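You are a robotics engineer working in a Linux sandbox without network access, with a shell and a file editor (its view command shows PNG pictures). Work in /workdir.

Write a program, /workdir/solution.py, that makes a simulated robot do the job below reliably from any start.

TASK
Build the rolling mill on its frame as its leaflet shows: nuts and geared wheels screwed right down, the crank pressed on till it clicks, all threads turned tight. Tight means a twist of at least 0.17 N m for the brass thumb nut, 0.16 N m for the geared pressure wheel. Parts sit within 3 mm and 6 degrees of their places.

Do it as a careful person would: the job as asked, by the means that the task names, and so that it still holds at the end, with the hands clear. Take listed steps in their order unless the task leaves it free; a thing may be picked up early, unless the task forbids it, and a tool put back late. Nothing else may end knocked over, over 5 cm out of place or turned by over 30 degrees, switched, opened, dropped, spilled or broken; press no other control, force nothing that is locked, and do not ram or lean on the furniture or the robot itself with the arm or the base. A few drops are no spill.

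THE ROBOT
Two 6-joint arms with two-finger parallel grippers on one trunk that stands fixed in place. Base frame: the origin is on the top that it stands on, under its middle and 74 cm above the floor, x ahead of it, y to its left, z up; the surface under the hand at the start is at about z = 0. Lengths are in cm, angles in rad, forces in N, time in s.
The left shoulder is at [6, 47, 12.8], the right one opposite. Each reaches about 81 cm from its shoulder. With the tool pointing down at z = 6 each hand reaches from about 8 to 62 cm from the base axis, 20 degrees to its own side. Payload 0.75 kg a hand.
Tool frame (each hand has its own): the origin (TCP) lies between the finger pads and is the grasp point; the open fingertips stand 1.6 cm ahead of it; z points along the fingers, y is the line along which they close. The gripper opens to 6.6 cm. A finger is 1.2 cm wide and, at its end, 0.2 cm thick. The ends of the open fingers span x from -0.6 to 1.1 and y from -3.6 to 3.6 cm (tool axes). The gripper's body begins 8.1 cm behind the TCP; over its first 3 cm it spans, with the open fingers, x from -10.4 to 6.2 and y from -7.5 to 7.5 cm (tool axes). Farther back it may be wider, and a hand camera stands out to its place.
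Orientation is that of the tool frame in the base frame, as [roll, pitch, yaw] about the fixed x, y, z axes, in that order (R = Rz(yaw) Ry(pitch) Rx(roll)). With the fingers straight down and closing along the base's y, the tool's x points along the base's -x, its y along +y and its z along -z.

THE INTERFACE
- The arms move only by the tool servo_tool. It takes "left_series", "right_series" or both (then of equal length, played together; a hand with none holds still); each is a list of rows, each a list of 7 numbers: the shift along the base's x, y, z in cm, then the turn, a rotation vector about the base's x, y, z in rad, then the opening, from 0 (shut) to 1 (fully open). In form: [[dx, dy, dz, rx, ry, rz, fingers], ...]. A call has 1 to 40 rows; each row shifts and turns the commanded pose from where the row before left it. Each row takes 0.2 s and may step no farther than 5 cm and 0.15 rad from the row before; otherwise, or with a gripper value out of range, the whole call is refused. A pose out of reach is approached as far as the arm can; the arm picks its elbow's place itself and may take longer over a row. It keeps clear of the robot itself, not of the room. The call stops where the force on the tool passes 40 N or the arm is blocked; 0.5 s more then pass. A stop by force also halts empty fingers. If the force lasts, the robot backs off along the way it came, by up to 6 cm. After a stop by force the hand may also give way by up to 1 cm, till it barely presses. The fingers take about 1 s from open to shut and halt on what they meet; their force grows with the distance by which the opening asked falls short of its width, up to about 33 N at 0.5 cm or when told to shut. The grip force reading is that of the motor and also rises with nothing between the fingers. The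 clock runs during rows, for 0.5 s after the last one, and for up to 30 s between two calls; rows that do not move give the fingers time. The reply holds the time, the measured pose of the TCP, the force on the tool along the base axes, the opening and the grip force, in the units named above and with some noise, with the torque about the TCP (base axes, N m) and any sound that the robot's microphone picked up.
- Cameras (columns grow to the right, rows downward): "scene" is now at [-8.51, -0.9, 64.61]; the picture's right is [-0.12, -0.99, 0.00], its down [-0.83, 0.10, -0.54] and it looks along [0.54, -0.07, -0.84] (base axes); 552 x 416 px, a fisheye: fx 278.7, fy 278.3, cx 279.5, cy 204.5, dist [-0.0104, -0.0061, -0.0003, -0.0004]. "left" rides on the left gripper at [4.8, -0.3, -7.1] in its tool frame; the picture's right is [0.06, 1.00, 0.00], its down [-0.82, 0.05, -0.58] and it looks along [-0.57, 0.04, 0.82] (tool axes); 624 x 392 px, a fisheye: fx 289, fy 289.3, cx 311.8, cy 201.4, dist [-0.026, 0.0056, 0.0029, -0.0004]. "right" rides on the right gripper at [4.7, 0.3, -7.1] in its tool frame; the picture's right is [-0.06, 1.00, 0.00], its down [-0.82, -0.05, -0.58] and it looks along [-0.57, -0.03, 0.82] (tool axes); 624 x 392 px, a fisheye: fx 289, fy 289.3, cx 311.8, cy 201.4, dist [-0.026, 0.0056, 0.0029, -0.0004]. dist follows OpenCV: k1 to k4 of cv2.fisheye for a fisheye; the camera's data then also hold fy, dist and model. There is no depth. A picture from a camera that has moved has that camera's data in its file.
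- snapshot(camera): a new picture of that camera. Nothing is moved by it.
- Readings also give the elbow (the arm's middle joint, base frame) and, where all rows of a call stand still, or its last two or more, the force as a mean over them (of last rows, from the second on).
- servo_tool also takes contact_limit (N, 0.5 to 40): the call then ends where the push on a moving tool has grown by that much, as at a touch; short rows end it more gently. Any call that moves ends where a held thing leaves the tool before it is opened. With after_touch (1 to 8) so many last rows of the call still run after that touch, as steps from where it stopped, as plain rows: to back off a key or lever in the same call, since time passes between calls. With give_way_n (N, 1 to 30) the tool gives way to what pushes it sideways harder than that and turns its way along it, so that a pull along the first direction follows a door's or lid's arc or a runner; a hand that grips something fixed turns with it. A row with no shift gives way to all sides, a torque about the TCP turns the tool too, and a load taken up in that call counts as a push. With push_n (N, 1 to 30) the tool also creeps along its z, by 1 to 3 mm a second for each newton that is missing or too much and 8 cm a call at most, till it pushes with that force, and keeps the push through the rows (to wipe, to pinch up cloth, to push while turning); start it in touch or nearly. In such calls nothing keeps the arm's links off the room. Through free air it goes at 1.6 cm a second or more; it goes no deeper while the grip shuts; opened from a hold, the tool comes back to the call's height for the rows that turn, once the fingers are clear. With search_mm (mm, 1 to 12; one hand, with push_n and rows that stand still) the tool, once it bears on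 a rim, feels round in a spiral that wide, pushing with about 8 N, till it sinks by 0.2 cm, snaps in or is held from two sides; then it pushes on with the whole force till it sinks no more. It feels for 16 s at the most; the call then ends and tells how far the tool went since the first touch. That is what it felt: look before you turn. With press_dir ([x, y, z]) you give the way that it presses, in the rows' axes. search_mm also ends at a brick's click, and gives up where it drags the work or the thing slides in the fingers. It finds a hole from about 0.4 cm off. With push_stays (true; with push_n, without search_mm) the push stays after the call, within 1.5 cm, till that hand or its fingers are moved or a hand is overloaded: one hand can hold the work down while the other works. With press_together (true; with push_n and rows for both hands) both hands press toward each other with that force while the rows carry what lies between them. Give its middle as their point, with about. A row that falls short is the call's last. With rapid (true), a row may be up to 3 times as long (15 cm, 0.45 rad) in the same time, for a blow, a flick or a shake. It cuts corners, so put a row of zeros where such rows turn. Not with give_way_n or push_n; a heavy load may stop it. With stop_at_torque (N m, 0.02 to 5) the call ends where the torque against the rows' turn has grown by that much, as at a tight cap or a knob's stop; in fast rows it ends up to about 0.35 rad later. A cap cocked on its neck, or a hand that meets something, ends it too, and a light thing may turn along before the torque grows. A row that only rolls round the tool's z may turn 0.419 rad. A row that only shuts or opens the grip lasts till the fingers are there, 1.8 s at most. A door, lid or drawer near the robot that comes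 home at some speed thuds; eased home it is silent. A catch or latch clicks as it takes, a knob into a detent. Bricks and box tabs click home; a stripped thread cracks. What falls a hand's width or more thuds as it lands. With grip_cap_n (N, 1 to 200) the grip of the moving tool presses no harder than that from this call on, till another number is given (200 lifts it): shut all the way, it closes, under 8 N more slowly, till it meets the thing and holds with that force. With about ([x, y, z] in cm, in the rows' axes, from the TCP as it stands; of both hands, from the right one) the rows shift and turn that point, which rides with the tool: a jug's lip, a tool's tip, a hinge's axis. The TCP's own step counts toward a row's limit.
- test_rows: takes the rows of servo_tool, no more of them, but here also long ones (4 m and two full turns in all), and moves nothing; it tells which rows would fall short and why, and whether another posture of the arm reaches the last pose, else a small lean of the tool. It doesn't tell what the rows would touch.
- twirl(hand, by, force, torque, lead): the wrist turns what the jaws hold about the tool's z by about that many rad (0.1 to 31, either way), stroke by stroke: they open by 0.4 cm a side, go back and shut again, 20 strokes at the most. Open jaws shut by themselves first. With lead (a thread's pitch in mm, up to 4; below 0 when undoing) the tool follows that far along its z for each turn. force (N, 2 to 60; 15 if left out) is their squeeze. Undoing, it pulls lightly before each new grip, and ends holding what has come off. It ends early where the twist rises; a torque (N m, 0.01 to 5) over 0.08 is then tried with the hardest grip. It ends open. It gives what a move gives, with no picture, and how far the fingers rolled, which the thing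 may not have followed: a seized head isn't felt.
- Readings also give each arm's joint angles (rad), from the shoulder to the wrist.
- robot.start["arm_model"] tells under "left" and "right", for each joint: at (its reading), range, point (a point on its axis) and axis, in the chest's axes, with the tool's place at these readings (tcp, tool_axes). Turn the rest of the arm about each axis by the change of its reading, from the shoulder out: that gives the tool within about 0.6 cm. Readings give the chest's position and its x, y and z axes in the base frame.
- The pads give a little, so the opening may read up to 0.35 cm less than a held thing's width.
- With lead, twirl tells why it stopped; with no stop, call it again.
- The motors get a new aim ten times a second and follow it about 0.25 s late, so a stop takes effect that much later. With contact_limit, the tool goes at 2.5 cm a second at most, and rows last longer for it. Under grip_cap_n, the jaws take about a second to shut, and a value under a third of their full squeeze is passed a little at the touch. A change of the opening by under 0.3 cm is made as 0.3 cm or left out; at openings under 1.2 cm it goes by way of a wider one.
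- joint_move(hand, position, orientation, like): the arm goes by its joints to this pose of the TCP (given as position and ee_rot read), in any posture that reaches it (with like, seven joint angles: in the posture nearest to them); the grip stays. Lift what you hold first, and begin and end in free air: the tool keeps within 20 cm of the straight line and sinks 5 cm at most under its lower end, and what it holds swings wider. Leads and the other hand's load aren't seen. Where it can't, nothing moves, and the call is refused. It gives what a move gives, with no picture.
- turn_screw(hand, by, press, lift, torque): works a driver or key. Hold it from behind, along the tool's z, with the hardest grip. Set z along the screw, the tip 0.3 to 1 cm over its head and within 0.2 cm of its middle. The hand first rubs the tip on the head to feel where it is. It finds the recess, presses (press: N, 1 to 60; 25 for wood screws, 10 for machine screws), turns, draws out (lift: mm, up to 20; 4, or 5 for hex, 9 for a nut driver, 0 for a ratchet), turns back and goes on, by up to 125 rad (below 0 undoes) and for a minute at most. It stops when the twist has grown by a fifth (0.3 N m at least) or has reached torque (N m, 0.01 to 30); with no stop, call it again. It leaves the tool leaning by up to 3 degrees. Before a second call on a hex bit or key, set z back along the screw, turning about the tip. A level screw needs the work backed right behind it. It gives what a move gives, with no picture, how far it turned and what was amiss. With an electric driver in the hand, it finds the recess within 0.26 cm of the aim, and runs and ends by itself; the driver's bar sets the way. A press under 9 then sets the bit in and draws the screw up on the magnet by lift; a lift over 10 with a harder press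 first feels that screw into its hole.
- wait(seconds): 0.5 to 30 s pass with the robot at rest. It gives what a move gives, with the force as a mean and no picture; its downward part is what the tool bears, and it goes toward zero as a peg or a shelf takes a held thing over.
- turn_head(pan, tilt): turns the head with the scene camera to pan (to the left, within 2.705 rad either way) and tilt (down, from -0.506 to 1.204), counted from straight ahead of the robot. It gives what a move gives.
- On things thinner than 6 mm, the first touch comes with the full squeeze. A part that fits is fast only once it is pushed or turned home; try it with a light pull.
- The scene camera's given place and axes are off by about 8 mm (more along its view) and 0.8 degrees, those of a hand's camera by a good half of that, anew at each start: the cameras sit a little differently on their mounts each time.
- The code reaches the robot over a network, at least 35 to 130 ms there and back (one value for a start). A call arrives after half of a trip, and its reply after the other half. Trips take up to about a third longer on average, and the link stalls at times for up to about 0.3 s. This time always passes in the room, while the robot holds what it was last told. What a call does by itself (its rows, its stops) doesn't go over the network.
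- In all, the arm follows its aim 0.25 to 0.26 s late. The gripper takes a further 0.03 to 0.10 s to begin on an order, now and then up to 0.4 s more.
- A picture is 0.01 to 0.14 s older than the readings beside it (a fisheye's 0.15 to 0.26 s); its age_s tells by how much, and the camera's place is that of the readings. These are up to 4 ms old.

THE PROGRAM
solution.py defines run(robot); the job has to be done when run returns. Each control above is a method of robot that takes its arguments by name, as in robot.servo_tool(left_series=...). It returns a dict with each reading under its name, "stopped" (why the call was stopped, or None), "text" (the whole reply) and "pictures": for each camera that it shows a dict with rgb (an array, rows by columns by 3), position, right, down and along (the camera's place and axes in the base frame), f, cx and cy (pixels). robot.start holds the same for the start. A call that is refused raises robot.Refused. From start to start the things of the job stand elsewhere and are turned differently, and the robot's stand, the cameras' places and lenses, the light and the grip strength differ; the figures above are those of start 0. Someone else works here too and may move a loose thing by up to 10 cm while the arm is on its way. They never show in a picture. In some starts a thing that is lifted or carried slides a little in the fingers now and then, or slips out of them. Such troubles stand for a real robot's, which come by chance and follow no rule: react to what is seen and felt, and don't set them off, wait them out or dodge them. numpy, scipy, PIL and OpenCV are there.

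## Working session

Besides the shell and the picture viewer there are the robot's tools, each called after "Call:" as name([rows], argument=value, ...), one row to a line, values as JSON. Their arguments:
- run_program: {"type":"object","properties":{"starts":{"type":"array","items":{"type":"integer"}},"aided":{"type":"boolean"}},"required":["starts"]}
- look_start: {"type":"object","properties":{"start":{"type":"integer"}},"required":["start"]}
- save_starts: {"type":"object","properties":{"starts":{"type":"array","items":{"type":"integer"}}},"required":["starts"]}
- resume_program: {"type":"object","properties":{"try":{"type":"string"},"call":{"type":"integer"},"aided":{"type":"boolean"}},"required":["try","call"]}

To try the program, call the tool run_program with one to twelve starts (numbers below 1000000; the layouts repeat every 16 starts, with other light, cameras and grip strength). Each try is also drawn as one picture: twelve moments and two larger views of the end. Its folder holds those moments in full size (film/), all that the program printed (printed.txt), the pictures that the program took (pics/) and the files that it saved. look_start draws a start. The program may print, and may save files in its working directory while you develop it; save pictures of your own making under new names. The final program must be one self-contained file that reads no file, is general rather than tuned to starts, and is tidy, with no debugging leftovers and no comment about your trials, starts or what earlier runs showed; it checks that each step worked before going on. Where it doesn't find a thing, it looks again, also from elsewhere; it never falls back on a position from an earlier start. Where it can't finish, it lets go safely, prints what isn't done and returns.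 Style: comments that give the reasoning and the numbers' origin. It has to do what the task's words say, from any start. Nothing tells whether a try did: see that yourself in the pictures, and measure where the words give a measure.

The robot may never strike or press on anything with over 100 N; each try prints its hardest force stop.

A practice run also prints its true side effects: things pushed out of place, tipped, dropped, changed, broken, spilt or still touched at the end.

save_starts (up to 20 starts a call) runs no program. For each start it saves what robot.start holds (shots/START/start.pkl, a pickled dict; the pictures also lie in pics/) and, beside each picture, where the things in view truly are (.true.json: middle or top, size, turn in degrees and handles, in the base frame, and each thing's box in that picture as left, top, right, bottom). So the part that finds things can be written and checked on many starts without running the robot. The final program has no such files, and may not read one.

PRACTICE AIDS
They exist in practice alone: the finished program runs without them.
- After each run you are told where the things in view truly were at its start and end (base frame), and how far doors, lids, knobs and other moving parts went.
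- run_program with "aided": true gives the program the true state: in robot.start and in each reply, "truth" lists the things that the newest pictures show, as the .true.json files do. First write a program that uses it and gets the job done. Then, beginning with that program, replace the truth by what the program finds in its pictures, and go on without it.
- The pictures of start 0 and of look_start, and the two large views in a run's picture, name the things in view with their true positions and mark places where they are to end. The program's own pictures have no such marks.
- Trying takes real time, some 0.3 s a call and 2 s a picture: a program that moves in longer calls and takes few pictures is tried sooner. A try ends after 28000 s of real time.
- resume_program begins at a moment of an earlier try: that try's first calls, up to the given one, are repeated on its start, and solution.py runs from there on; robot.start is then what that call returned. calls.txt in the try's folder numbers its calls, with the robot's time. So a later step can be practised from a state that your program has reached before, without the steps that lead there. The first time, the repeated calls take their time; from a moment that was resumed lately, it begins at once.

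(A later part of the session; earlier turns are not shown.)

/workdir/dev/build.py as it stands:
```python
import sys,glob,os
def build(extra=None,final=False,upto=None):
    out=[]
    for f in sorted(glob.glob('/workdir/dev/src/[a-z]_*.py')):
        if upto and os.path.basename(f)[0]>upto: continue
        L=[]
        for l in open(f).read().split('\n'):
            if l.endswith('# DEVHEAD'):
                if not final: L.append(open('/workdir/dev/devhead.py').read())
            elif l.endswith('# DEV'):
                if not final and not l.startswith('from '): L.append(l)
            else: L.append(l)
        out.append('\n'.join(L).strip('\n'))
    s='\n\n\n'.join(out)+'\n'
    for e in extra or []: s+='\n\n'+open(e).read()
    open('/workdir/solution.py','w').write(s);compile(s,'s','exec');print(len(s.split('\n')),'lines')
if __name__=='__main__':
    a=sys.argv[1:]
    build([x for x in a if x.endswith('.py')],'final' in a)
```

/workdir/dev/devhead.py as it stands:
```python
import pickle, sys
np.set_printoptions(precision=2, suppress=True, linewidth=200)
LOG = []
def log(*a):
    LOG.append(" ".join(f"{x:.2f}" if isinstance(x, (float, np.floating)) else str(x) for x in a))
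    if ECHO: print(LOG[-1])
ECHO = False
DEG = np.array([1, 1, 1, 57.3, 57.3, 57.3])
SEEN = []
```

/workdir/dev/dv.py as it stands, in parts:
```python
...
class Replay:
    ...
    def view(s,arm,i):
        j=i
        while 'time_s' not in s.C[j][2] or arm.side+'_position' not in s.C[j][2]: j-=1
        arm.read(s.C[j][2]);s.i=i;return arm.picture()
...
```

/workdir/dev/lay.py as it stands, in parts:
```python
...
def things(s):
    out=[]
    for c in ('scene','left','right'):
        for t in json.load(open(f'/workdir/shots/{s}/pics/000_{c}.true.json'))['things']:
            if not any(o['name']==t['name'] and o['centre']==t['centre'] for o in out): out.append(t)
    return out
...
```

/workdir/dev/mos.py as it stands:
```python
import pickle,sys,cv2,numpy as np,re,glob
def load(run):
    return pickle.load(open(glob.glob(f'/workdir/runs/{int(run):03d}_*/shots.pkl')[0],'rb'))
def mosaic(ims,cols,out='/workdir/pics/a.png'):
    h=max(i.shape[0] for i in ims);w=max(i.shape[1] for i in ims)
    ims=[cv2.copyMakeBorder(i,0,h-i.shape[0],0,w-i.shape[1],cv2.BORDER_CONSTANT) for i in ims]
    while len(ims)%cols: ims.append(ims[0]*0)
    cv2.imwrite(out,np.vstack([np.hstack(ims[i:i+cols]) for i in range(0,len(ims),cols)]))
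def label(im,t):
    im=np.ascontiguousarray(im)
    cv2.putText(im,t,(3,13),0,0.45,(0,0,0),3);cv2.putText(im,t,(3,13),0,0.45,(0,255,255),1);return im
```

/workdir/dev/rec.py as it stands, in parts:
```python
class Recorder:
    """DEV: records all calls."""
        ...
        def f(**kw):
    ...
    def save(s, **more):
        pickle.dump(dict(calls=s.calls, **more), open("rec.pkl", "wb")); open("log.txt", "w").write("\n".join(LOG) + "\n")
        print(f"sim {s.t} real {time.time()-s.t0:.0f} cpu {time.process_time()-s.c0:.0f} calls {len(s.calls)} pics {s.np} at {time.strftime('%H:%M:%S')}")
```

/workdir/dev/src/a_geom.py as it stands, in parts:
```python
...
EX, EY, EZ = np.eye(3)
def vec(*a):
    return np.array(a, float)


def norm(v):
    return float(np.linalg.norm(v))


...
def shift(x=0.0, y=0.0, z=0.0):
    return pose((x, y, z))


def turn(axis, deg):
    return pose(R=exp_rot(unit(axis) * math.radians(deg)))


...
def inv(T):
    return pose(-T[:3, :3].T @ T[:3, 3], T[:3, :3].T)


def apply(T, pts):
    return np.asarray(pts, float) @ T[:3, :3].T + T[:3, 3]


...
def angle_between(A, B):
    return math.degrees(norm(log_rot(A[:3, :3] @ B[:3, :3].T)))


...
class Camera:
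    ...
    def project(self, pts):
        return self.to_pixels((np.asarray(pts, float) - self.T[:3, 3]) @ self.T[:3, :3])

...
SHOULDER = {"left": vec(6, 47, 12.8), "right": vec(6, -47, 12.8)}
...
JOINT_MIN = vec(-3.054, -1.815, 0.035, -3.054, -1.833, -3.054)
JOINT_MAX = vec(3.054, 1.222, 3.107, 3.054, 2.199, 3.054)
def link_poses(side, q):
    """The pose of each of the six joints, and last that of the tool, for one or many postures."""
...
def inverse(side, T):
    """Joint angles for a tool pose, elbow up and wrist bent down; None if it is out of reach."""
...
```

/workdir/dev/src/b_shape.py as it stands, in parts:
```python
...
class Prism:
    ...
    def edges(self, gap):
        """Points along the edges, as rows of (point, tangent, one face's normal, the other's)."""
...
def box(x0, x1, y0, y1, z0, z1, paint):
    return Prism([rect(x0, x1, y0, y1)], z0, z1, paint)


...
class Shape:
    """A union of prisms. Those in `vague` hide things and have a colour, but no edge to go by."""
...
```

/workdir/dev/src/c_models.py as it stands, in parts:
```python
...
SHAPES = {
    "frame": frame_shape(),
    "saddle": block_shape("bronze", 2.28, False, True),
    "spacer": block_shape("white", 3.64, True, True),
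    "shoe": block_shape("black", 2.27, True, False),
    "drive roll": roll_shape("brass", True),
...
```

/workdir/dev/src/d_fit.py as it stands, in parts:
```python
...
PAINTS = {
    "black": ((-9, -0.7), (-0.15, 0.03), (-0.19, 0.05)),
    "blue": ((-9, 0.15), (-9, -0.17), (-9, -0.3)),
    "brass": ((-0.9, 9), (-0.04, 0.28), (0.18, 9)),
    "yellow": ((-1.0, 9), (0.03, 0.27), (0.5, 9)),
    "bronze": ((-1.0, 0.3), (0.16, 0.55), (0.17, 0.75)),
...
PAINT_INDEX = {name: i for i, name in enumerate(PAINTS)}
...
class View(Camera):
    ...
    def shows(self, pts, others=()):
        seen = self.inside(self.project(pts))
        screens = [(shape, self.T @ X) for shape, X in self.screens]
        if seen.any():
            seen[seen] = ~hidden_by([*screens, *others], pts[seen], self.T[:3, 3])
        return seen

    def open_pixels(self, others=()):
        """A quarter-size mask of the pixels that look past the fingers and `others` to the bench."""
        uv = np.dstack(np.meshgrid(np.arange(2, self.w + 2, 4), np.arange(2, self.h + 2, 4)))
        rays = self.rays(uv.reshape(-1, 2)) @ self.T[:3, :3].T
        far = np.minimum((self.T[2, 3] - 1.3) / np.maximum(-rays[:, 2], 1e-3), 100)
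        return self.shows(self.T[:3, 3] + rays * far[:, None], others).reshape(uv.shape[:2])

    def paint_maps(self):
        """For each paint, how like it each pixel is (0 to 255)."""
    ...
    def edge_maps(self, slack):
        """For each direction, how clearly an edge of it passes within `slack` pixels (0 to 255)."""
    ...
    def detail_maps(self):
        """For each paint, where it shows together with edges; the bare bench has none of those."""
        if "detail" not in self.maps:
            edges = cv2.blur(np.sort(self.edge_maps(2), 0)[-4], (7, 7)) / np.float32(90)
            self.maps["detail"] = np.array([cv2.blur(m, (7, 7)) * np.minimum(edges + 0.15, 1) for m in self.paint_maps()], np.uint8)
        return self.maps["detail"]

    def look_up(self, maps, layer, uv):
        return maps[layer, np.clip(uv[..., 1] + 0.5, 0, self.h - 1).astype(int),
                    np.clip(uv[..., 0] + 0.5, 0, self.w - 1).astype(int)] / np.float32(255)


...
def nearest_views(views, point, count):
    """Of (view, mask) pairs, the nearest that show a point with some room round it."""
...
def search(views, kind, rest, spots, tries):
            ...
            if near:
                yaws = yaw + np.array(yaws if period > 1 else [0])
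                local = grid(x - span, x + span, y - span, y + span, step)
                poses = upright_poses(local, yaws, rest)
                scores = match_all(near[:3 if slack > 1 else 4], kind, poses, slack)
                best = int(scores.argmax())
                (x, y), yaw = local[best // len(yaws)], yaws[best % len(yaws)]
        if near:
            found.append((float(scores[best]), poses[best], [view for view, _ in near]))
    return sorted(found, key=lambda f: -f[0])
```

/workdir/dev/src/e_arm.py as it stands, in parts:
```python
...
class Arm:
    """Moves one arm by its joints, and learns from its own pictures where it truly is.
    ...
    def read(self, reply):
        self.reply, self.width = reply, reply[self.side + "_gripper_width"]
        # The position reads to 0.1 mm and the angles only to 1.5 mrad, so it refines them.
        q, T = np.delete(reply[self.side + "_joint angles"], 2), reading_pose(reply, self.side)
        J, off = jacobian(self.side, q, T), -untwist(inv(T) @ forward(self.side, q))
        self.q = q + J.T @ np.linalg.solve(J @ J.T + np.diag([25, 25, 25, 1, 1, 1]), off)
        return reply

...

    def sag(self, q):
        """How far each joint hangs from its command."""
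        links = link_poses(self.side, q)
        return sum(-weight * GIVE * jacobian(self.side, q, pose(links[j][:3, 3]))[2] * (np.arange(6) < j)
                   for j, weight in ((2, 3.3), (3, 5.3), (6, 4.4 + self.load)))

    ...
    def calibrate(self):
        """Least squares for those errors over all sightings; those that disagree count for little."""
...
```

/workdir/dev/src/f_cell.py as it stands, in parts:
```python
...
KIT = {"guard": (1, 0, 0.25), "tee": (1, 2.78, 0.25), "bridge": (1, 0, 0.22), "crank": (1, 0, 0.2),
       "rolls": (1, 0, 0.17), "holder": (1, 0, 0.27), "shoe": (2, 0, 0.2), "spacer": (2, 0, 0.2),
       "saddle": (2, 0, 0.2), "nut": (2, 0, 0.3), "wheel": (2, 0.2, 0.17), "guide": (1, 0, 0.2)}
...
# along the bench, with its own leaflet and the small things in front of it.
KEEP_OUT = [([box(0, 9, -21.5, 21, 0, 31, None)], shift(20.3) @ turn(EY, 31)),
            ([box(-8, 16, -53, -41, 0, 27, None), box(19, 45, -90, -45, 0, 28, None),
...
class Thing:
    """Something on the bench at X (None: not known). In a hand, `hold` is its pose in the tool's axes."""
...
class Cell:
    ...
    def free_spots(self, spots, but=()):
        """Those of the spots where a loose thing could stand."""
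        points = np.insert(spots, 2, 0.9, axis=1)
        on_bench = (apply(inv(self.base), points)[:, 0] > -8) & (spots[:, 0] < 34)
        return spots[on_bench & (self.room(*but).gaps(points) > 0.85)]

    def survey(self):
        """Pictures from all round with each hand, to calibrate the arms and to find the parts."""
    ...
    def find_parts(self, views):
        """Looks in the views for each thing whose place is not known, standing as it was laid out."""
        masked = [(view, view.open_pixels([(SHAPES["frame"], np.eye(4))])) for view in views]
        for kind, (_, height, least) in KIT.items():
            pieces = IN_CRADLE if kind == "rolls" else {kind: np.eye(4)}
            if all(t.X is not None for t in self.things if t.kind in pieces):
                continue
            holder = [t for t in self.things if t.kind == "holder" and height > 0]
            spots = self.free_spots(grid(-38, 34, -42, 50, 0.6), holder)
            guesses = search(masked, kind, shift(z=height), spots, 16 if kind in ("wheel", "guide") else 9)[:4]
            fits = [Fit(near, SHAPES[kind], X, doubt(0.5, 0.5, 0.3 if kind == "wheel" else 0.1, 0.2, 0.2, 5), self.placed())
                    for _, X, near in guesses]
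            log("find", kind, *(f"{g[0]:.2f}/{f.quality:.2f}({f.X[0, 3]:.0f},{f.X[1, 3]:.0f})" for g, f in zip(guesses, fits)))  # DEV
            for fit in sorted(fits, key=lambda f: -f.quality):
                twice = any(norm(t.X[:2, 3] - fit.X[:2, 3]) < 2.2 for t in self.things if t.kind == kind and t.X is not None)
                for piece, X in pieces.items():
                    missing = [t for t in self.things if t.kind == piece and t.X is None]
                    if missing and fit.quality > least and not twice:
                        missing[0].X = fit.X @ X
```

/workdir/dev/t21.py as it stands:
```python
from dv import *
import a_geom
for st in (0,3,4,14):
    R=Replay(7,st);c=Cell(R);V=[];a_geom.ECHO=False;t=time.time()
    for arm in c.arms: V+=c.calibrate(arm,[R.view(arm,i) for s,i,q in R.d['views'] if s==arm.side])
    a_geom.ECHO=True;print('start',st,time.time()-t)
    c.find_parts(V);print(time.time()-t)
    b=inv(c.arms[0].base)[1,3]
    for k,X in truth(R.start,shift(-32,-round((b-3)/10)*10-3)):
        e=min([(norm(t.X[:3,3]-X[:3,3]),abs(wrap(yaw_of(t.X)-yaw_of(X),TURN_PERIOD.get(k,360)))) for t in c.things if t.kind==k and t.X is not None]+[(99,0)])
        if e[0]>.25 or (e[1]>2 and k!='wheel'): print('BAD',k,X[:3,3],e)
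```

View /workdir/start0/pics/000_scene.png

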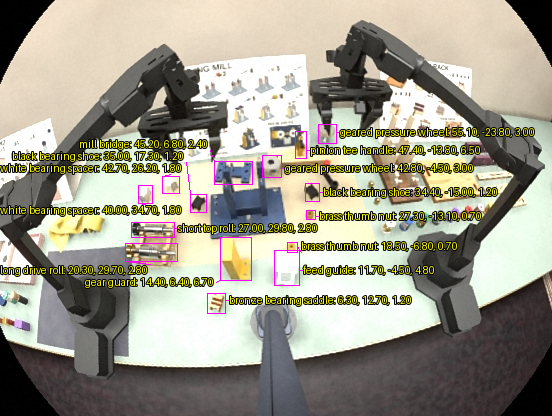

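```bash
cd /workdir/dev && rm -f ba5.pkl ba5b.pkl && ls -t /workdir/pics | head -30; ls /workdir/runs/007_start0 /workdir/runs/007_start0/pics | head -50; cat /workdir/shots/0/pics/*scene.true.json | head -c 1500; cat x_survey.py
```

```text
a.png
b.png
/workdir/runs/007_start0:
calls.txt
film
film.png
log.txt
pics
printed.txt
rec.pkl
solution.py

/workdir/runs/007_start0/pics:
000_left.json
000_left.png
000_right.json
000_right.png
000_scene.json
000_scene.png
004_left.json
004_left.png
006_left.json
006_left.png
008_left.json
008_left.png
011_left.json
011_left.png
013_left.json
013_left.png
016_left.json
016_left.png
018_left.json
018_left.png
044_right.json
044_right.png
047_right.json
047_right.png
049_right.json
049_right.png
051_right.json
051_right.png
054_right.json
054_right.png
056_right.json
056_right.png
058_right.json
058_right.png
083_scene.json
083_scene.png
{"time_s": 0.0, "things": [{"name": "bronze bearing saddle", "centre": [6.3, 12.7, 1.2], "size": [2.3, 4.0, 2.3], "yaw": -110.0, "tilt": 0, "foot_top_z": [0.0, 2.3], "box": [207, 293, 225, 313]}, {"name": "bronze bearing saddle", "centre": [56.0, 28.7, 1.2], "size": [2.3, 4.0, 2.3], "yaw": -128.0, "tilt": 0, "foot_top_z": [0.0, 2.3]}, {"name": "long drive roll", "centre": [20.3, 29.7, 2.8], "size": [3.5, 3.5, 14.3], "yaw": -8.0, "tilt": 90, "foot_top_z": [0.9, 4.7], "box": [125, 243, 177, 261]}, {"name": "white bearing spacer", "centre": [40.0, 34.7, 1.8], "size": [2.3, 4.0, 3.6], "yaw": 79.0, "tilt": 0, "foot_top_z": [0.0, 3.7], "box": [138, 185, 152, 203]}, {"name": "white bearing spacer", "centre": [42.7, 26.2, 1.8], "size": [2.3, 4.0, 3.6], "yaw": 136.0, "tilt": 0, "foot_top_z": [0.0, 3.7], "box": [162, 176, 179, 193]}, {"name": "short top roll", "centre": [27.0, 29.8, 2.8], "size": [3.5, 3.5, 12.3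], "yaw": -8.0, "tilt": 90, "foot_top_z": [0.9, 4.7], "box": [131, 222, 174, 237]}, {"name": "black bearing shoe", "centre": [34.4, -15.0, 1.2], "size": [2.3, 4.0, 2.3], "yaw": 113.0, "tilt": 0, "foot_top_z": [0.0, 2.3], "box": [305, 183, 319, 201]}, {"name": "black bearing shoe", "centre": [35.0, 17.3, 1.2], "size": [2.3, 4.0, 2.3], "yaw": -120.0, "tilt": 0, "foot_top_z": [0.0, 2.3], "box": [190, 194, 206, 212]}, {"name": "mill bridge", "centre": [45.2, 6.8, 2.4], "size": [10.6, 7.6, 4.8], "yaw": 79.0, "tilt": 0, "foot_top_z": [0.0, 4.8], "box": [214, 161, 252, 184]}, {"name": def view_pose(arm, target, bearing, lean, distance):
    R = turn(EZ, bearing) @ turn(EY, -lean) @ DOWN
    return pose(target - apply(R @ arm.mount, distance * vec(0, -0.26, 0.966))) @ R
SURVEY = [((5, 10, 0), -15, 12, 38), ((14, 20, 0), -65, 0, 37), ((12, 2, 0), -100, 5, 38), ((0, 0, 8), -55, 38, 30), ((0, 0, 8), -100, 15, 26),
          ((-13, 12, 0), -125, 5, 37), ((-3, 24, 0), -90, 5, 38)]
def run(robot):
    robot = Recorder(robot); views = []; fine = []
    try:
        pic = robot.start["pictures"]["scene"]; v = View(pic, bench_colour(pic["rgb"])); fit = find_frame(v)
        base = inv(flat(*fit.X[:2, 3], yaw_of(fit.X)))
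        arms = [Arm(robot, s, base) for s in ("left", "right")]
        room = Room([([box(-100, 100, -100, 100, 0, 17, "")], np.eye(4)), ([box(0, 3, -22, 22, 0, 31, "")], shift(20.3) @ turn(EY, 31)),
                     ([box(-8, 16, -52, -41, 0, 27, "")], np.eye(4)), ([rod(6, 0, 70, "", -3, 0)], base)])
        def go(arm, q):
            arm.follow(arm.paced([q]), rest=1); log("go", arm.side, (arm.q - q) * 1000, arm.tool()[:3, 3] - arm.tool(q)[:3, 3])
        def park(arm): go(arm, inverse(arm.side, shift(24, arm.sign * 30, 33) @ turn(EZ, -45 * arm.sign) @ DOWN))
        park(arms[1])
        for arm in arms:
            V = []
            for (x, y, z), b, lean, d in SURVEY:
                for dl, db, k in sorted(itertools.product((0, 10, -10, 20, 30, 40), (0, 20, -20, 45, -45, 80, -80), (1, 1.15, 1.35)), key=lambda c: (c[0] / 15) ** 2 + (c[1] / 35) ** 2 + ((c[2] - 1) / .2) ** 2):
                    q = arm.joints(view_pose(arm, vec(x, y * arm.sign, z), b * arm.sign + db, lean + dl, d * k))
                    if q is not None and arm.gaps(room, q)[0] > 2.9 and arm.gaps(room, np.linspace(arm.q, q, 20)).min() > min(1.8, arm.gaps(room, arm.q)[0] - 0.2): break
                else:
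                    log("no view", arm.side, x, y); continue
                go(arm, q); V.append(arm.picture()); views.append((arm.side, len(robot.calls) - 1, arm.q))
            # fine positioning test in free air
            for k, (x, y) in enumerate(((30, 10), (36, 22), (20, 8))):
                T = base @ shift(x, y * arm.sign, 22.5) @ DOWN; q = arm.joints(T)
                if q is None: continue
                go(arm, arm.joints(shift(0, 2 * arm.sign, 2) @ T)); arm.follow(arm.line(T, 0.7), rest=1)
                e = [arm.tool()[:3, 3] - T[:3, 3]]
                for i in range(3):
                    A = arm.tool(); J = jacobian(arm.side, arm.q, inv(base) @ pose(A[:3, 3]))
                    dq = np.r_[0, 0, 0, np.linalg.solve(J[[0, 1, 5], 3:], np.r_[(T - A)[:2, 3], log_rot(T @ inv(A))[2]])]
                    arm.follow([arm.q + dq], rest=1); e.append(arm.tool()[:3, 3] - T[:3, 3])
                dq = np.r_[0, -0.6 / J[2, 1], 0, 0, 0, 0]
                arm.follow([arm.q + dq * s for s in (.25, .5, .75, 1)], rest=1); e.append(arm.tool()[:3, 3] - T[:3, 3])
                log("fine", arm.side, *e)
            park(arm)
        robot.snapshot(camera="scene")
    finally:
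        robot.save(views=views)
```

```bash
cd /workdir/dev && python - <<'E'
import re
p='src/f_cell.py';s=open(p).read()
s=s.replace('''KEEP_OUT = [([box(0, 9, -21.5, 21, 0, 31, None)], shift(20.3) @ turn(EY, 31)),''','''LEAFLET = (Shape([box(0, 9, -21.5, 21, 0, 31, "white")], gap=3), shift(20.3) @ turn(EY, 31))
KEEP_OUT = [(LEAFLET[0].prisms, LEAFLET[1]),''')
s=s.replace('''        on_bench = (apply(inv(self.base), points)[:, 0] > -8) & (spots[:, 0] < 34)
''','''        on_bench = (apply(inv(self.base), points)[:, 0] > -8) & (spots[:, 0] < np.where(np.abs(spots[:, 1]) < 21, 20, 34))
''')
s=s.replace('''view.open_pixels([(SHAPES["frame"], np.eye(4))])) for view in views]''','''view.open_pixels([(SHAPES["frame"], np.eye(4)), LEAFLET])) for view in views]''')
open(p,'w').write(s)
p='src/d_fit.py';s=open(p).read()
s=s.replace('''            found.append((float(scores[best]), poses[best], [view for view, _ in near]))
    return sorted(found, key=lambda f: -f[0])
''','''            found.append((float(scores[best]), poses[best], [view for view, _ in near]))
    found.sort(key=lambda f: -f[0])
    return [f for i, f in enumerate(found)
            if not any(norm(f[1][:3, 3] - g[1][:3, 3]) < 1 and angle_between(f[1], g[1]) < 20 for g in found[:i])]
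''')
open(p,'w').write(s)
E
python t21.py 2>&1 | grep -v "^frame\|^fingers"
```

```text
start 0 4.608936071395874
find guard 0.67/0.50(-18,3) 0.54/0.33(-17,6) 0.28/0.19(-18,3) 0.18/0.06(-1,50)
find tee 0.60/0.51(15,-17) 0.40/0.49(15,-17) 0.27/0.08(-2,47) 0.25/0.05(-2,43)
find bridge 0.61/0.45(13,4) 0.16/0.05(16,6) 0.16/0.04(9,2) 0.14/0.04(15,1)
find crank 0.54/0.42(4,-25) 0.21/0.07(5,-24) 0.12/0.11(4,-25) 0.07/0.02(8,-24)
find rolls 0.41/0.23(-8,27) 0.29/0.10(-8,29) 0.21/0.05(16,-6) 0.18/0.05(-3,56)
find holder 0.55/0.54(15,-17) 0.32/0.21(16,-11) 0.32/0.27(15,-23) 0.30/0.38(15,-19)
find shoe 0.60/0.45(2,-18) 0.55/0.38(3,14) 0.29/0.11(-21,36) 0.29/0.08(-16,42)
find spacer 0.63/0.39(8,32) 0.58/0.36(11,23) 0.28/0.13(-21,-7) 0.27/0.08(24,-26)
find saddle 0.48/0.26(24,26) 0.39/0.27(-26,10) 0.16/0.01(17,-15) 0.15/0.11(17,-9)
find nut 0.69/0.61(-13,-10) 0.60/0.52(-5,-16) 0.46/0.18(-2,48) 0.43/0.15(1,47)
find wheel 0.26/0.28(23,-27) 0.24/0.38(11,-8) 0.23/0.11(11,-7) 0.22/0.07(12,-8)
find guide 0.32/0.07(22,-17) 0.31/0.08(20,-14) 0.30/0.09(21,-3) 0.29/0.09(21,3)
21.111616849899292
BAD guide [-21.22  -7.29   0.03] (99, 0)
start 3 4.071056842803955
find guard 0.70/0.59(-22,-1) 0.16/0.09(-25,4) 0.15/0.05(-0,47) 0.12/0.04(13,-20)
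find tee 0.66/0.51(14,-21) 0.29/0.07(1,46) 0.25/0.05(0,44) 0.21/0.09(11,-21)
find bridge 0.59/0.51(-2,-18) 0.22/0.48(-2,-18) 0.16/0.07(-5,-12) 0.14/0.06(-1,-12)
find crank 0.56/0.43(2,-27) 0.20/0.07(2,-25) 0.16/0.05(1,-32) 0.14/0.03(18,-21)
find rolls 0.45/0.27(-18,16) 0.21/0.05(-20,16) 0.19/0.05(19,-16) 0.18/0.07(17,-19)
find holder 0.53/0.48(13,-21) 0.40/0.29(13,-16) 0.33/0.27(14,-24) 0.28/0.20(13,-12)
find shoe 0.61/0.44(4,22) 0.60/0.41(-23,30) 0.39/0.16(-24,45) 0.31/0.15(8,3)
find spacer 0.62/0.36(-5,31) 0.54/0.36(8,3) 0.37/0.11(21,9) 0.34/0.09(20,7)
find saddle 0.64/0.49(11,9) 0.56/0.37(-6,21) 0.21/0.13(-13,14) 0.16/0.04(-18,11)
find nut 0.71/0.64(-13,-8) 0.50/0.16(-2,48) 0.43/0.42(-9,-26) 0.42/0.14(1,47)
find wheel 0.41/0.32(14,-28) 0.34/0.31(12,-5) 0.26/0.07(20,10) 0.24/0.07(20,9)
find guide 0.61/0.42(-20,-22) 0.39/0.11(21,5) 0.35/0.09(21,-6) 0.34/0.08(21,-2)
17.281559944152832
start 4 3.943639039993286
find guard 0.30/0.10(31,-34) 0.19/0.09(25,-34) 0.17/0.06(-1,50) 0.14/0.03(14,-17)
find tee 0.59/0.40(14,-21) 0.26/0.06(-2,45) 0.26/0.13(13,-21) 0.24/0.07(-2,48)
find bridge 0.61/0.49(-7,-28) 0.22/0.15(-7,-28) 0.17/0.06(-5,-32) 0.16/0.04(-10,-29)
find crank 0.61/0.42(7,-23) 0.26/0.11(8,-24) 0.19/0.06(7,-17) 0.18/0.08(7,-21)
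find rolls 0.46/0.28(3,23) 0.22/0.06(18,-14) 0.18/0.04(18,-18) 0.17/0.04(19,-13)
find holder 0.62/0.50(14,-21) 0.47/0.35(14,-19) 0.37/0.39(14,-23) 0.35/0.32(14,-25)
find shoe 0.67/0.50(-13,2) 0.61/0.40(1,-14) 0.37/0.09(-35,43) 0.29/0.12(-37,30)
find spacer 0.57/0.39(12,37) 0.57/0.34(-10,24) 0.42/0.13(21,12) 0.38/0.11(21,8)
find saddle 0.64/0.47(15,7) 0.61/0.40(12,-2) 0.15/0.03(17,-21) 0.15/0.03(16,-19)
find nut 0.64/0.47(-18,-10) 0.63/0.55(-14,-5) 0.46/0.16(-2,48) 0.42/0.15(1,48)
find wheel 0.36/0.28(13,-9) 0.26/0.28(13,-9) 0.22/0.07(19,-19) 0.21/0.21(22,-24)
find guide 0.36/0.11(21,11) 0.35/0.08(19,-19) 0.31/0.12(21,9) 0.30/0.12(21,5)
17.767823219299316
BAD guard [ 26.94 -33.31   0.  ] (99, 0)
BAD guide [-24.67 -27.06   0.03] (99, 0)
start 14 4.412698030471802
find guard 0.69/0.47(6,-18) 0.46/0.47(6,-18) 0.41/0.34(4,-19) 0.32/0.09(7,-15)
find tee 0.49/0.48(15,-23) 0.48/0.49(15,-23) 0.27/0.03(10,-17) 0.24/0.07(-2,45)
find bridge 0.64/0.47(-27,-3) 0.21/0.16(-28,-3) 0.18/0.06(-26,-3) 0.17/0.07(-28,-6)
find crank 0.63/0.41(6,-31) 0.18/0.10(4,-26)
find rolls 0.43/0.21(-5,27) 0.19/0.07(18,-28) 0.15/0.04(18,-27) 0.15/0.04(-4,54)
find holder 0.44/0.61(15,-23) 0.34/0.32(15,-28) 0.30/0.48(15,-25) 0.29/0.48(15,-21)
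find shoe 0.59/0.35(11,20) 0.51/0.23(-29,10) 0.28/0.09(-37,28) 0.26/0.08(-37,27)
find spacer 0.60/0.41(9,9) 0.57/0.35(8,28) 0.29/0.09(10,9) 0.24/0.07(20,-32)
find saddle 0.62/0.40(15,4) 0.43/0.20(25,29) 0.18/0.01(17,-23) 0.14/0.01(12,-17)
find nut 0.60/0.54(-13,-15) 0.59/0.49(-16,-4) 0.42/0.15(1,47) 0.42/0.14(-2,48)
find wheel 0.37/0.25(18,-32) 0.31/0.24(13,-8) 0.21/0.07(35,22) 0.21/0.07(33,-22)
find guide 0.51/0.32(-6,-27) 0.28/0.10(-10,23) 0.24/0.07(-29,-22) 0.22/0.07(18,-9)
17.31545615196228
```

```bash
cd /workdir/dev && cat > t22.py <<'E'
from dv import *
import a_geom
ims=[]
for st,P in ((0,(-21.2,-7.3,4.5)),(4,(-24.7,-27,4.5)),(4,(27,-33.3,6))):
    R=Replay(7,st);c=Cell(R);V=[];a_geom.ECHO=False
    for arm in c.arms: V+=c.calibrate(arm,[R.view(arm,i) for s,i,q in R.d['views'] if s==arm.side])
    masked=[(view, view.open_pixels([(SHAPES["frame"], np.eye(4)),LEAFLET])) for view in V]
    nv=nearest_views(masked,vec(*P),3)
    for v,m in nv:
        im=v.rgb[:,:,::-1].copy();mm=cv2.resize(m.astype(np.uint8),None,fx=4,fy=4,interpolation=0)[:v.h,:v.w];im[mm==0]=im[mm==0]//2+np.uint8([0,0,60])
        u=v.project(vec(*P));cv2.circle(im,tuple(u.astype(int)),3,(0,255,0))
        ims.append(label(im[::-1,::-1],f"{v.look_up(v.detail_maps(),PAINT_INDEX['steel'],u):.2f} {v.look_up(v.paint_maps(),PAINT_INDEX['steel'],u):.2f}"))
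    while len(ims)%3: ims.append(ims[0]*0)
mosaic(ims,3)
E
python t22.py >/dev/null
```

```text
(no output)
```

View /workdir/pics/a.png

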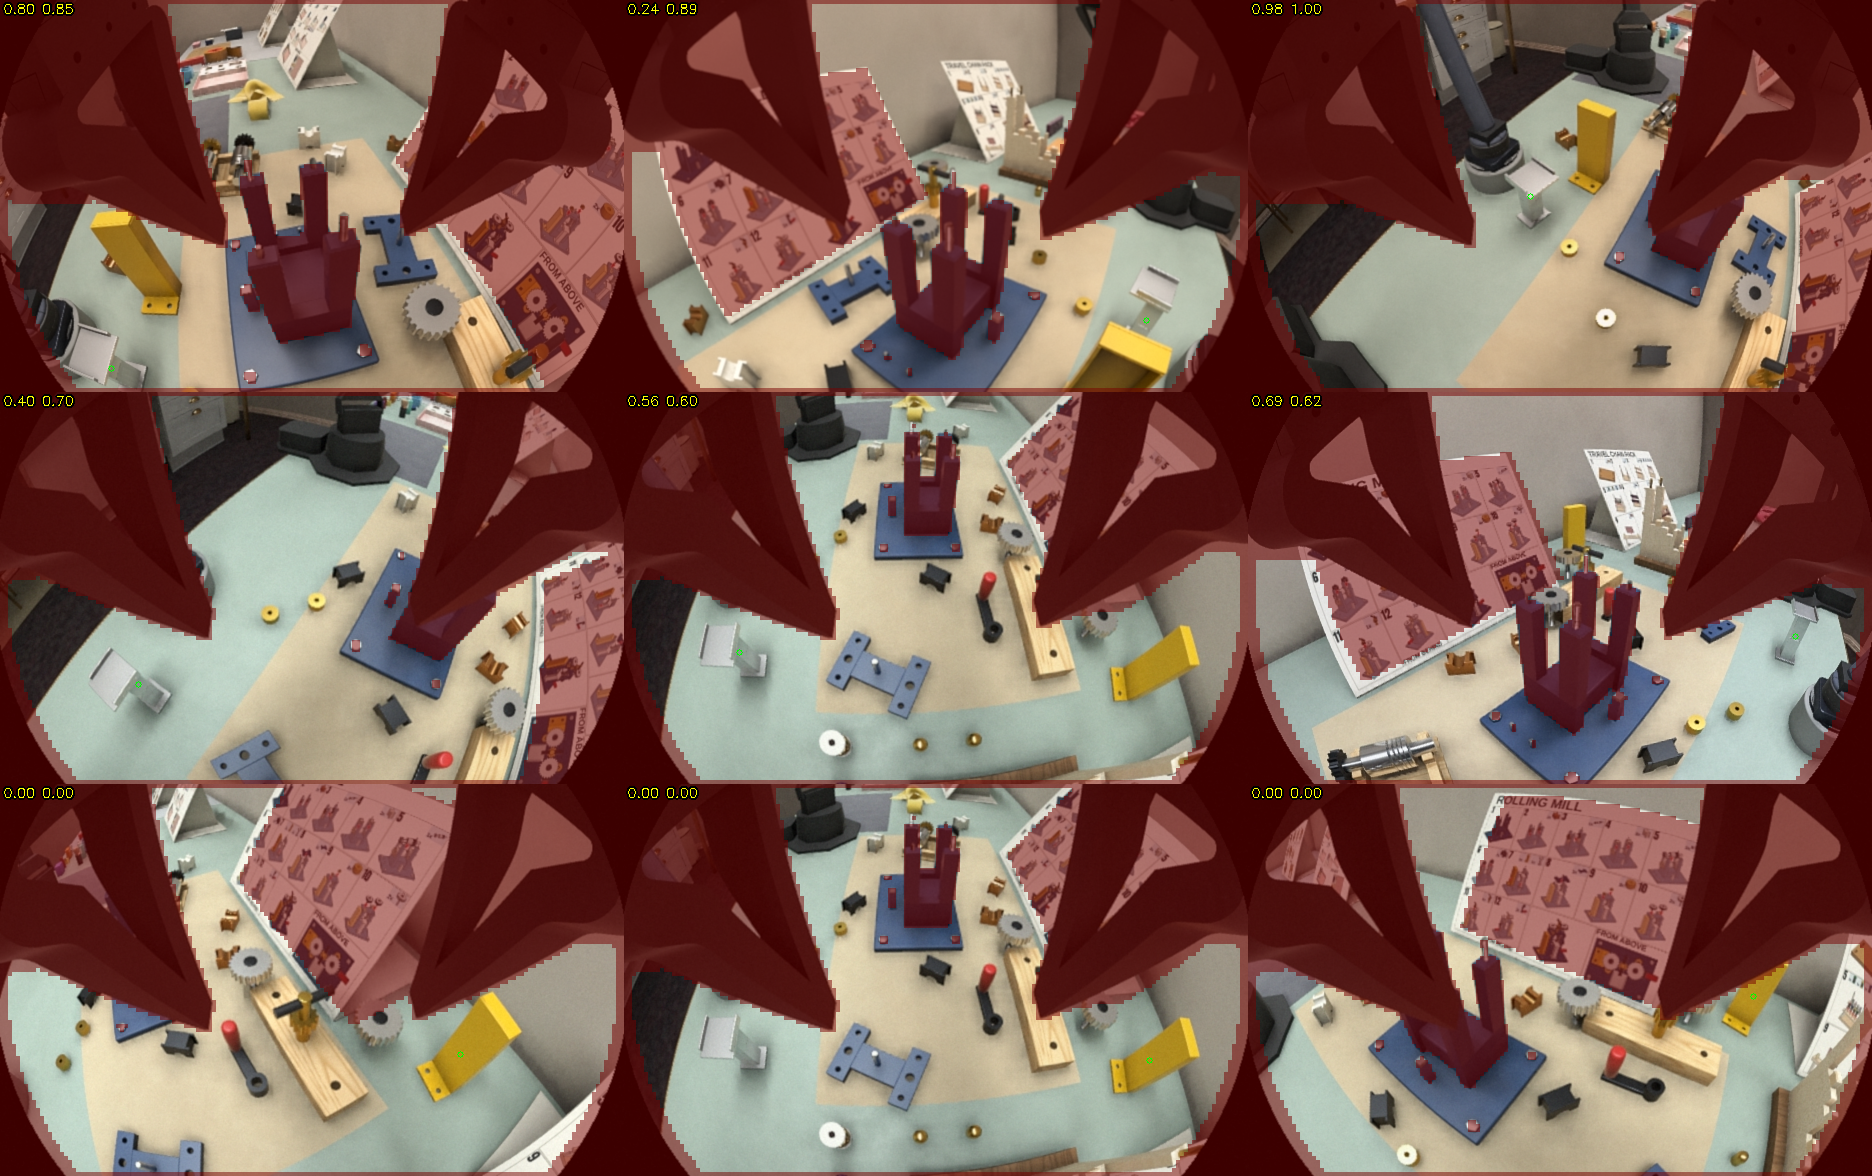

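```bash
cd /workdir/dev && python - <<'E'
p='src/f_cell.py';s=open(p).read()
s=s.replace('''view.open_pixels([(SHAPES["frame"], np.eye(4)), LEAFLET])) for view in views]
        for kind, (_, height, least) in KIT.items():''','''view.open_pixels([(SHAPES["frame"], np.eye(4)), (LEAFLET[0], shift(-1.5) @ LEAFLET[1])]))
                  for view in views]
        for tries, (kind, (_, height, least)) in itertools.product((9, 50), KIT.items()):''')
s=s.replace('''spots, 16 if kind in ("wheel", "guide") else 9)[:4]''','''spots, tries)[:4]''')
open(p,'w').write(s)
p='src/d_fit.py';s=open(p).read()
s=s.replace('''        """For each paint, where it shows together with edges; the bare bench has none of those."""''','''        """Where each paint shows. The bench may pass for a pale one, but it has no edges."""''')
s=s.replace('''            edges = cv2.blur(np.sort(self.edge_maps(2), 0)[-4], (7, 7)) / np.float32(90)
            self.maps["detail"] = np.array([cv2.blur(m, (7, 7)) * np.minimum(edges + 0.15, 1) for m in self.paint_maps()], np.uint8)''','''            edges = np.minimum(cv2.blur(np.sort(self.edge_maps(2), 0)[-4], (7, 7)) / np.float32(90) + 0.15, 1)
            self.maps["detail"] = np.array([cv2.blur(m, (7, 7)) * (1 if name in ("yellow", "blue") else edges)
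                                            for name, m in zip(PAINTS, self.paint_maps())], np.uint8)''')
open(p,'w').write(s)
E
python t21.py 2>&1 | grep -v "^frame\|^fingers" | grep "guide\|guard\|wheel\|BAD\|^[0-9]\|start"
```

```text
start 0 4.526482820510864
find guard 0.67/0.50(-18,3) 0.54/0.33(-17,6) 0.22/0.14(-18,8) 0.18/0.06(-1,50)
find wheel 0.39/0.28(23,-27) 0.24/0.38(11,-8) 0.23/0.11(11,-7) 0.21/0.06(12,-8)
find guide 0.57/0.40(-21,-7) 0.27/0.09(-8,33) 0.25/0.07(23,-28) 0.23/0.07(11,-8)
21.027068614959717
start 3 4.236034393310547
find guard 0.70/0.59(-22,-1) 0.52/0.38(-24,-1) 0.24/0.09(-26,-3) 0.16/0.09(-25,4)
find wheel 0.41/0.32(14,-28) 0.34/0.31(12,-5) 0.15/0.07(19,10) 0.15/0.06(19,5)
find guide 0.26/0.14(20,-2) 0.25/0.08(17,-19) 0.25/0.07(13,-6) 0.24/0.07(19,-14)
find guide 0.61/0.42(-20,-22) 0.32/0.22(-21,-23) 0.31/0.11(-6,39) 0.30/0.19(-19,-22)
20.23722743988037
start 4 4.215496778488159
find guard 0.70/0.42(27,-33) 0.56/0.26(29,-34) 0.36/0.12(31,-33) 0.19/0.09(25,-34)
find wheel 0.36/0.28(13,-9) 0.20/0.22(22,-24) 0.17/0.06(-27,-13) 0.16/0.05(24,-25)
find guide 0.54/0.36(-25,-27) 0.26/0.07(14,-8) 0.24/0.07(12,36) 0.23/0.06(13,-9)
16.82868480682373
start 14 4.1332008838653564
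find guard 0.69/0.47(6,-18) 0.37/0.14(7,-16) 0.27/0.06(8,-15) 0.14/0.05(-1,51)
find wheel 0.37/0.25(18,-32) 0.32/0.26(13,-8) 0.30/0.25(13,-8) 0.19/0.07(-27,-24)
find guide 0.28/0.10(-10,23) 0.24/0.07(-29,-22) 0.21/0.08(9,10) 0.20/0.05(20,-31)
find guide 0.51/0.32(-6,-27) 0.34/0.09(-7,45) 0.28/0.10(-10,23) 0.27/0.40(-6,-27)
20.385933876037598
```

```bash
cd /workdir/dev && python - <<'E'
p='src/e_arm.py';s=open(p).read()
s=s.replace('''    def sag(self, q):''','''    def raised(self, q, up):
        """The posture with the tool that much higher, and drawn in where the arm is too short for that."""
        links = link_poses(self.side, q)
        wrist = links[3][:3, 3] - SHOULDER[self.side]
        room = math.sqrt(max(max(norm(wrist), 58.5) ** 2 - (wrist[2] + up) ** 2, 100))
        inward = min(room / norm(wrist[:2]) - 1, 0)
        higher = inverse(self.side, shift(*wrist[:2] * inward, up) @ links[6])
        return q if higher is None else np.clip(higher, JOINT_MIN + 0.06, JOINT_MAX - 0.06)

    def sag(self, q):''')
open(p,'w').write(s)
E
cat > x_s2.py <<'E'
def run(robot):
    robot = Recorder(robot); cell = None
    try:
        cell = Cell(robot); cell.survey()
        print("missing", [t.kind for t in cell.things if t.X is None])
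    finally:
        robot.save(seen=SEEN, state=cell and dump_state(cell))
E
cat >> rec.py <<'E'
def dump_state(cell):
    arms = [{k: v for k, v in vars(a).items() if k not in ("robot", "held", "reply")} | {"held": a.held and cell.things.index(a.held)} for a in cell.arms]
    return copy.deepcopy(dict(base=cell.base, arms=arms, things=[{k: v for k, v in vars(t).items() if k != "shape"} for t in cell.things], parked=[a in cell.parked for a in cell.arms]))
def load_state(cls, robot, d):
    d = copy.deepcopy(d); cell = cls.__new__(cls); cell.robot, cell.base = robot, d["base"]
    cell.things = [Thing(t["kind"]) for t in d["things"]]
    for t, v in zip(cell.things, d["things"]): vars(t).update(v)
    cell.arms = [Arm.__new__(Arm) for _ in d["arms"]]
    for a, v in zip(cell.arms, d["arms"]):
        vars(a).update(v); a.robot = robot; a.held = a.held and cell.things[a.held]
    cell.parked = {a for a, p in zip(cell.arms, d["parked"]) if p}
    return cell
E
python build.py rec.py x_s2.py && time python fake.py 0 2>&1 | tail -5
```

```text
1406 lines
    views += self.calibrate(arm, own)
             ~~~~~~~~~~~~~~^^^^^^^^^^
  File "/workdir/solution.py", line 1338, in calibrate
    raise Trouble(f"the {arm.side} camera can't make out the frame")
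sol.Trouble: the right camera can't make out the frame
real	0m5.903s
user	0m5.715s
sys	0m0.309s
```

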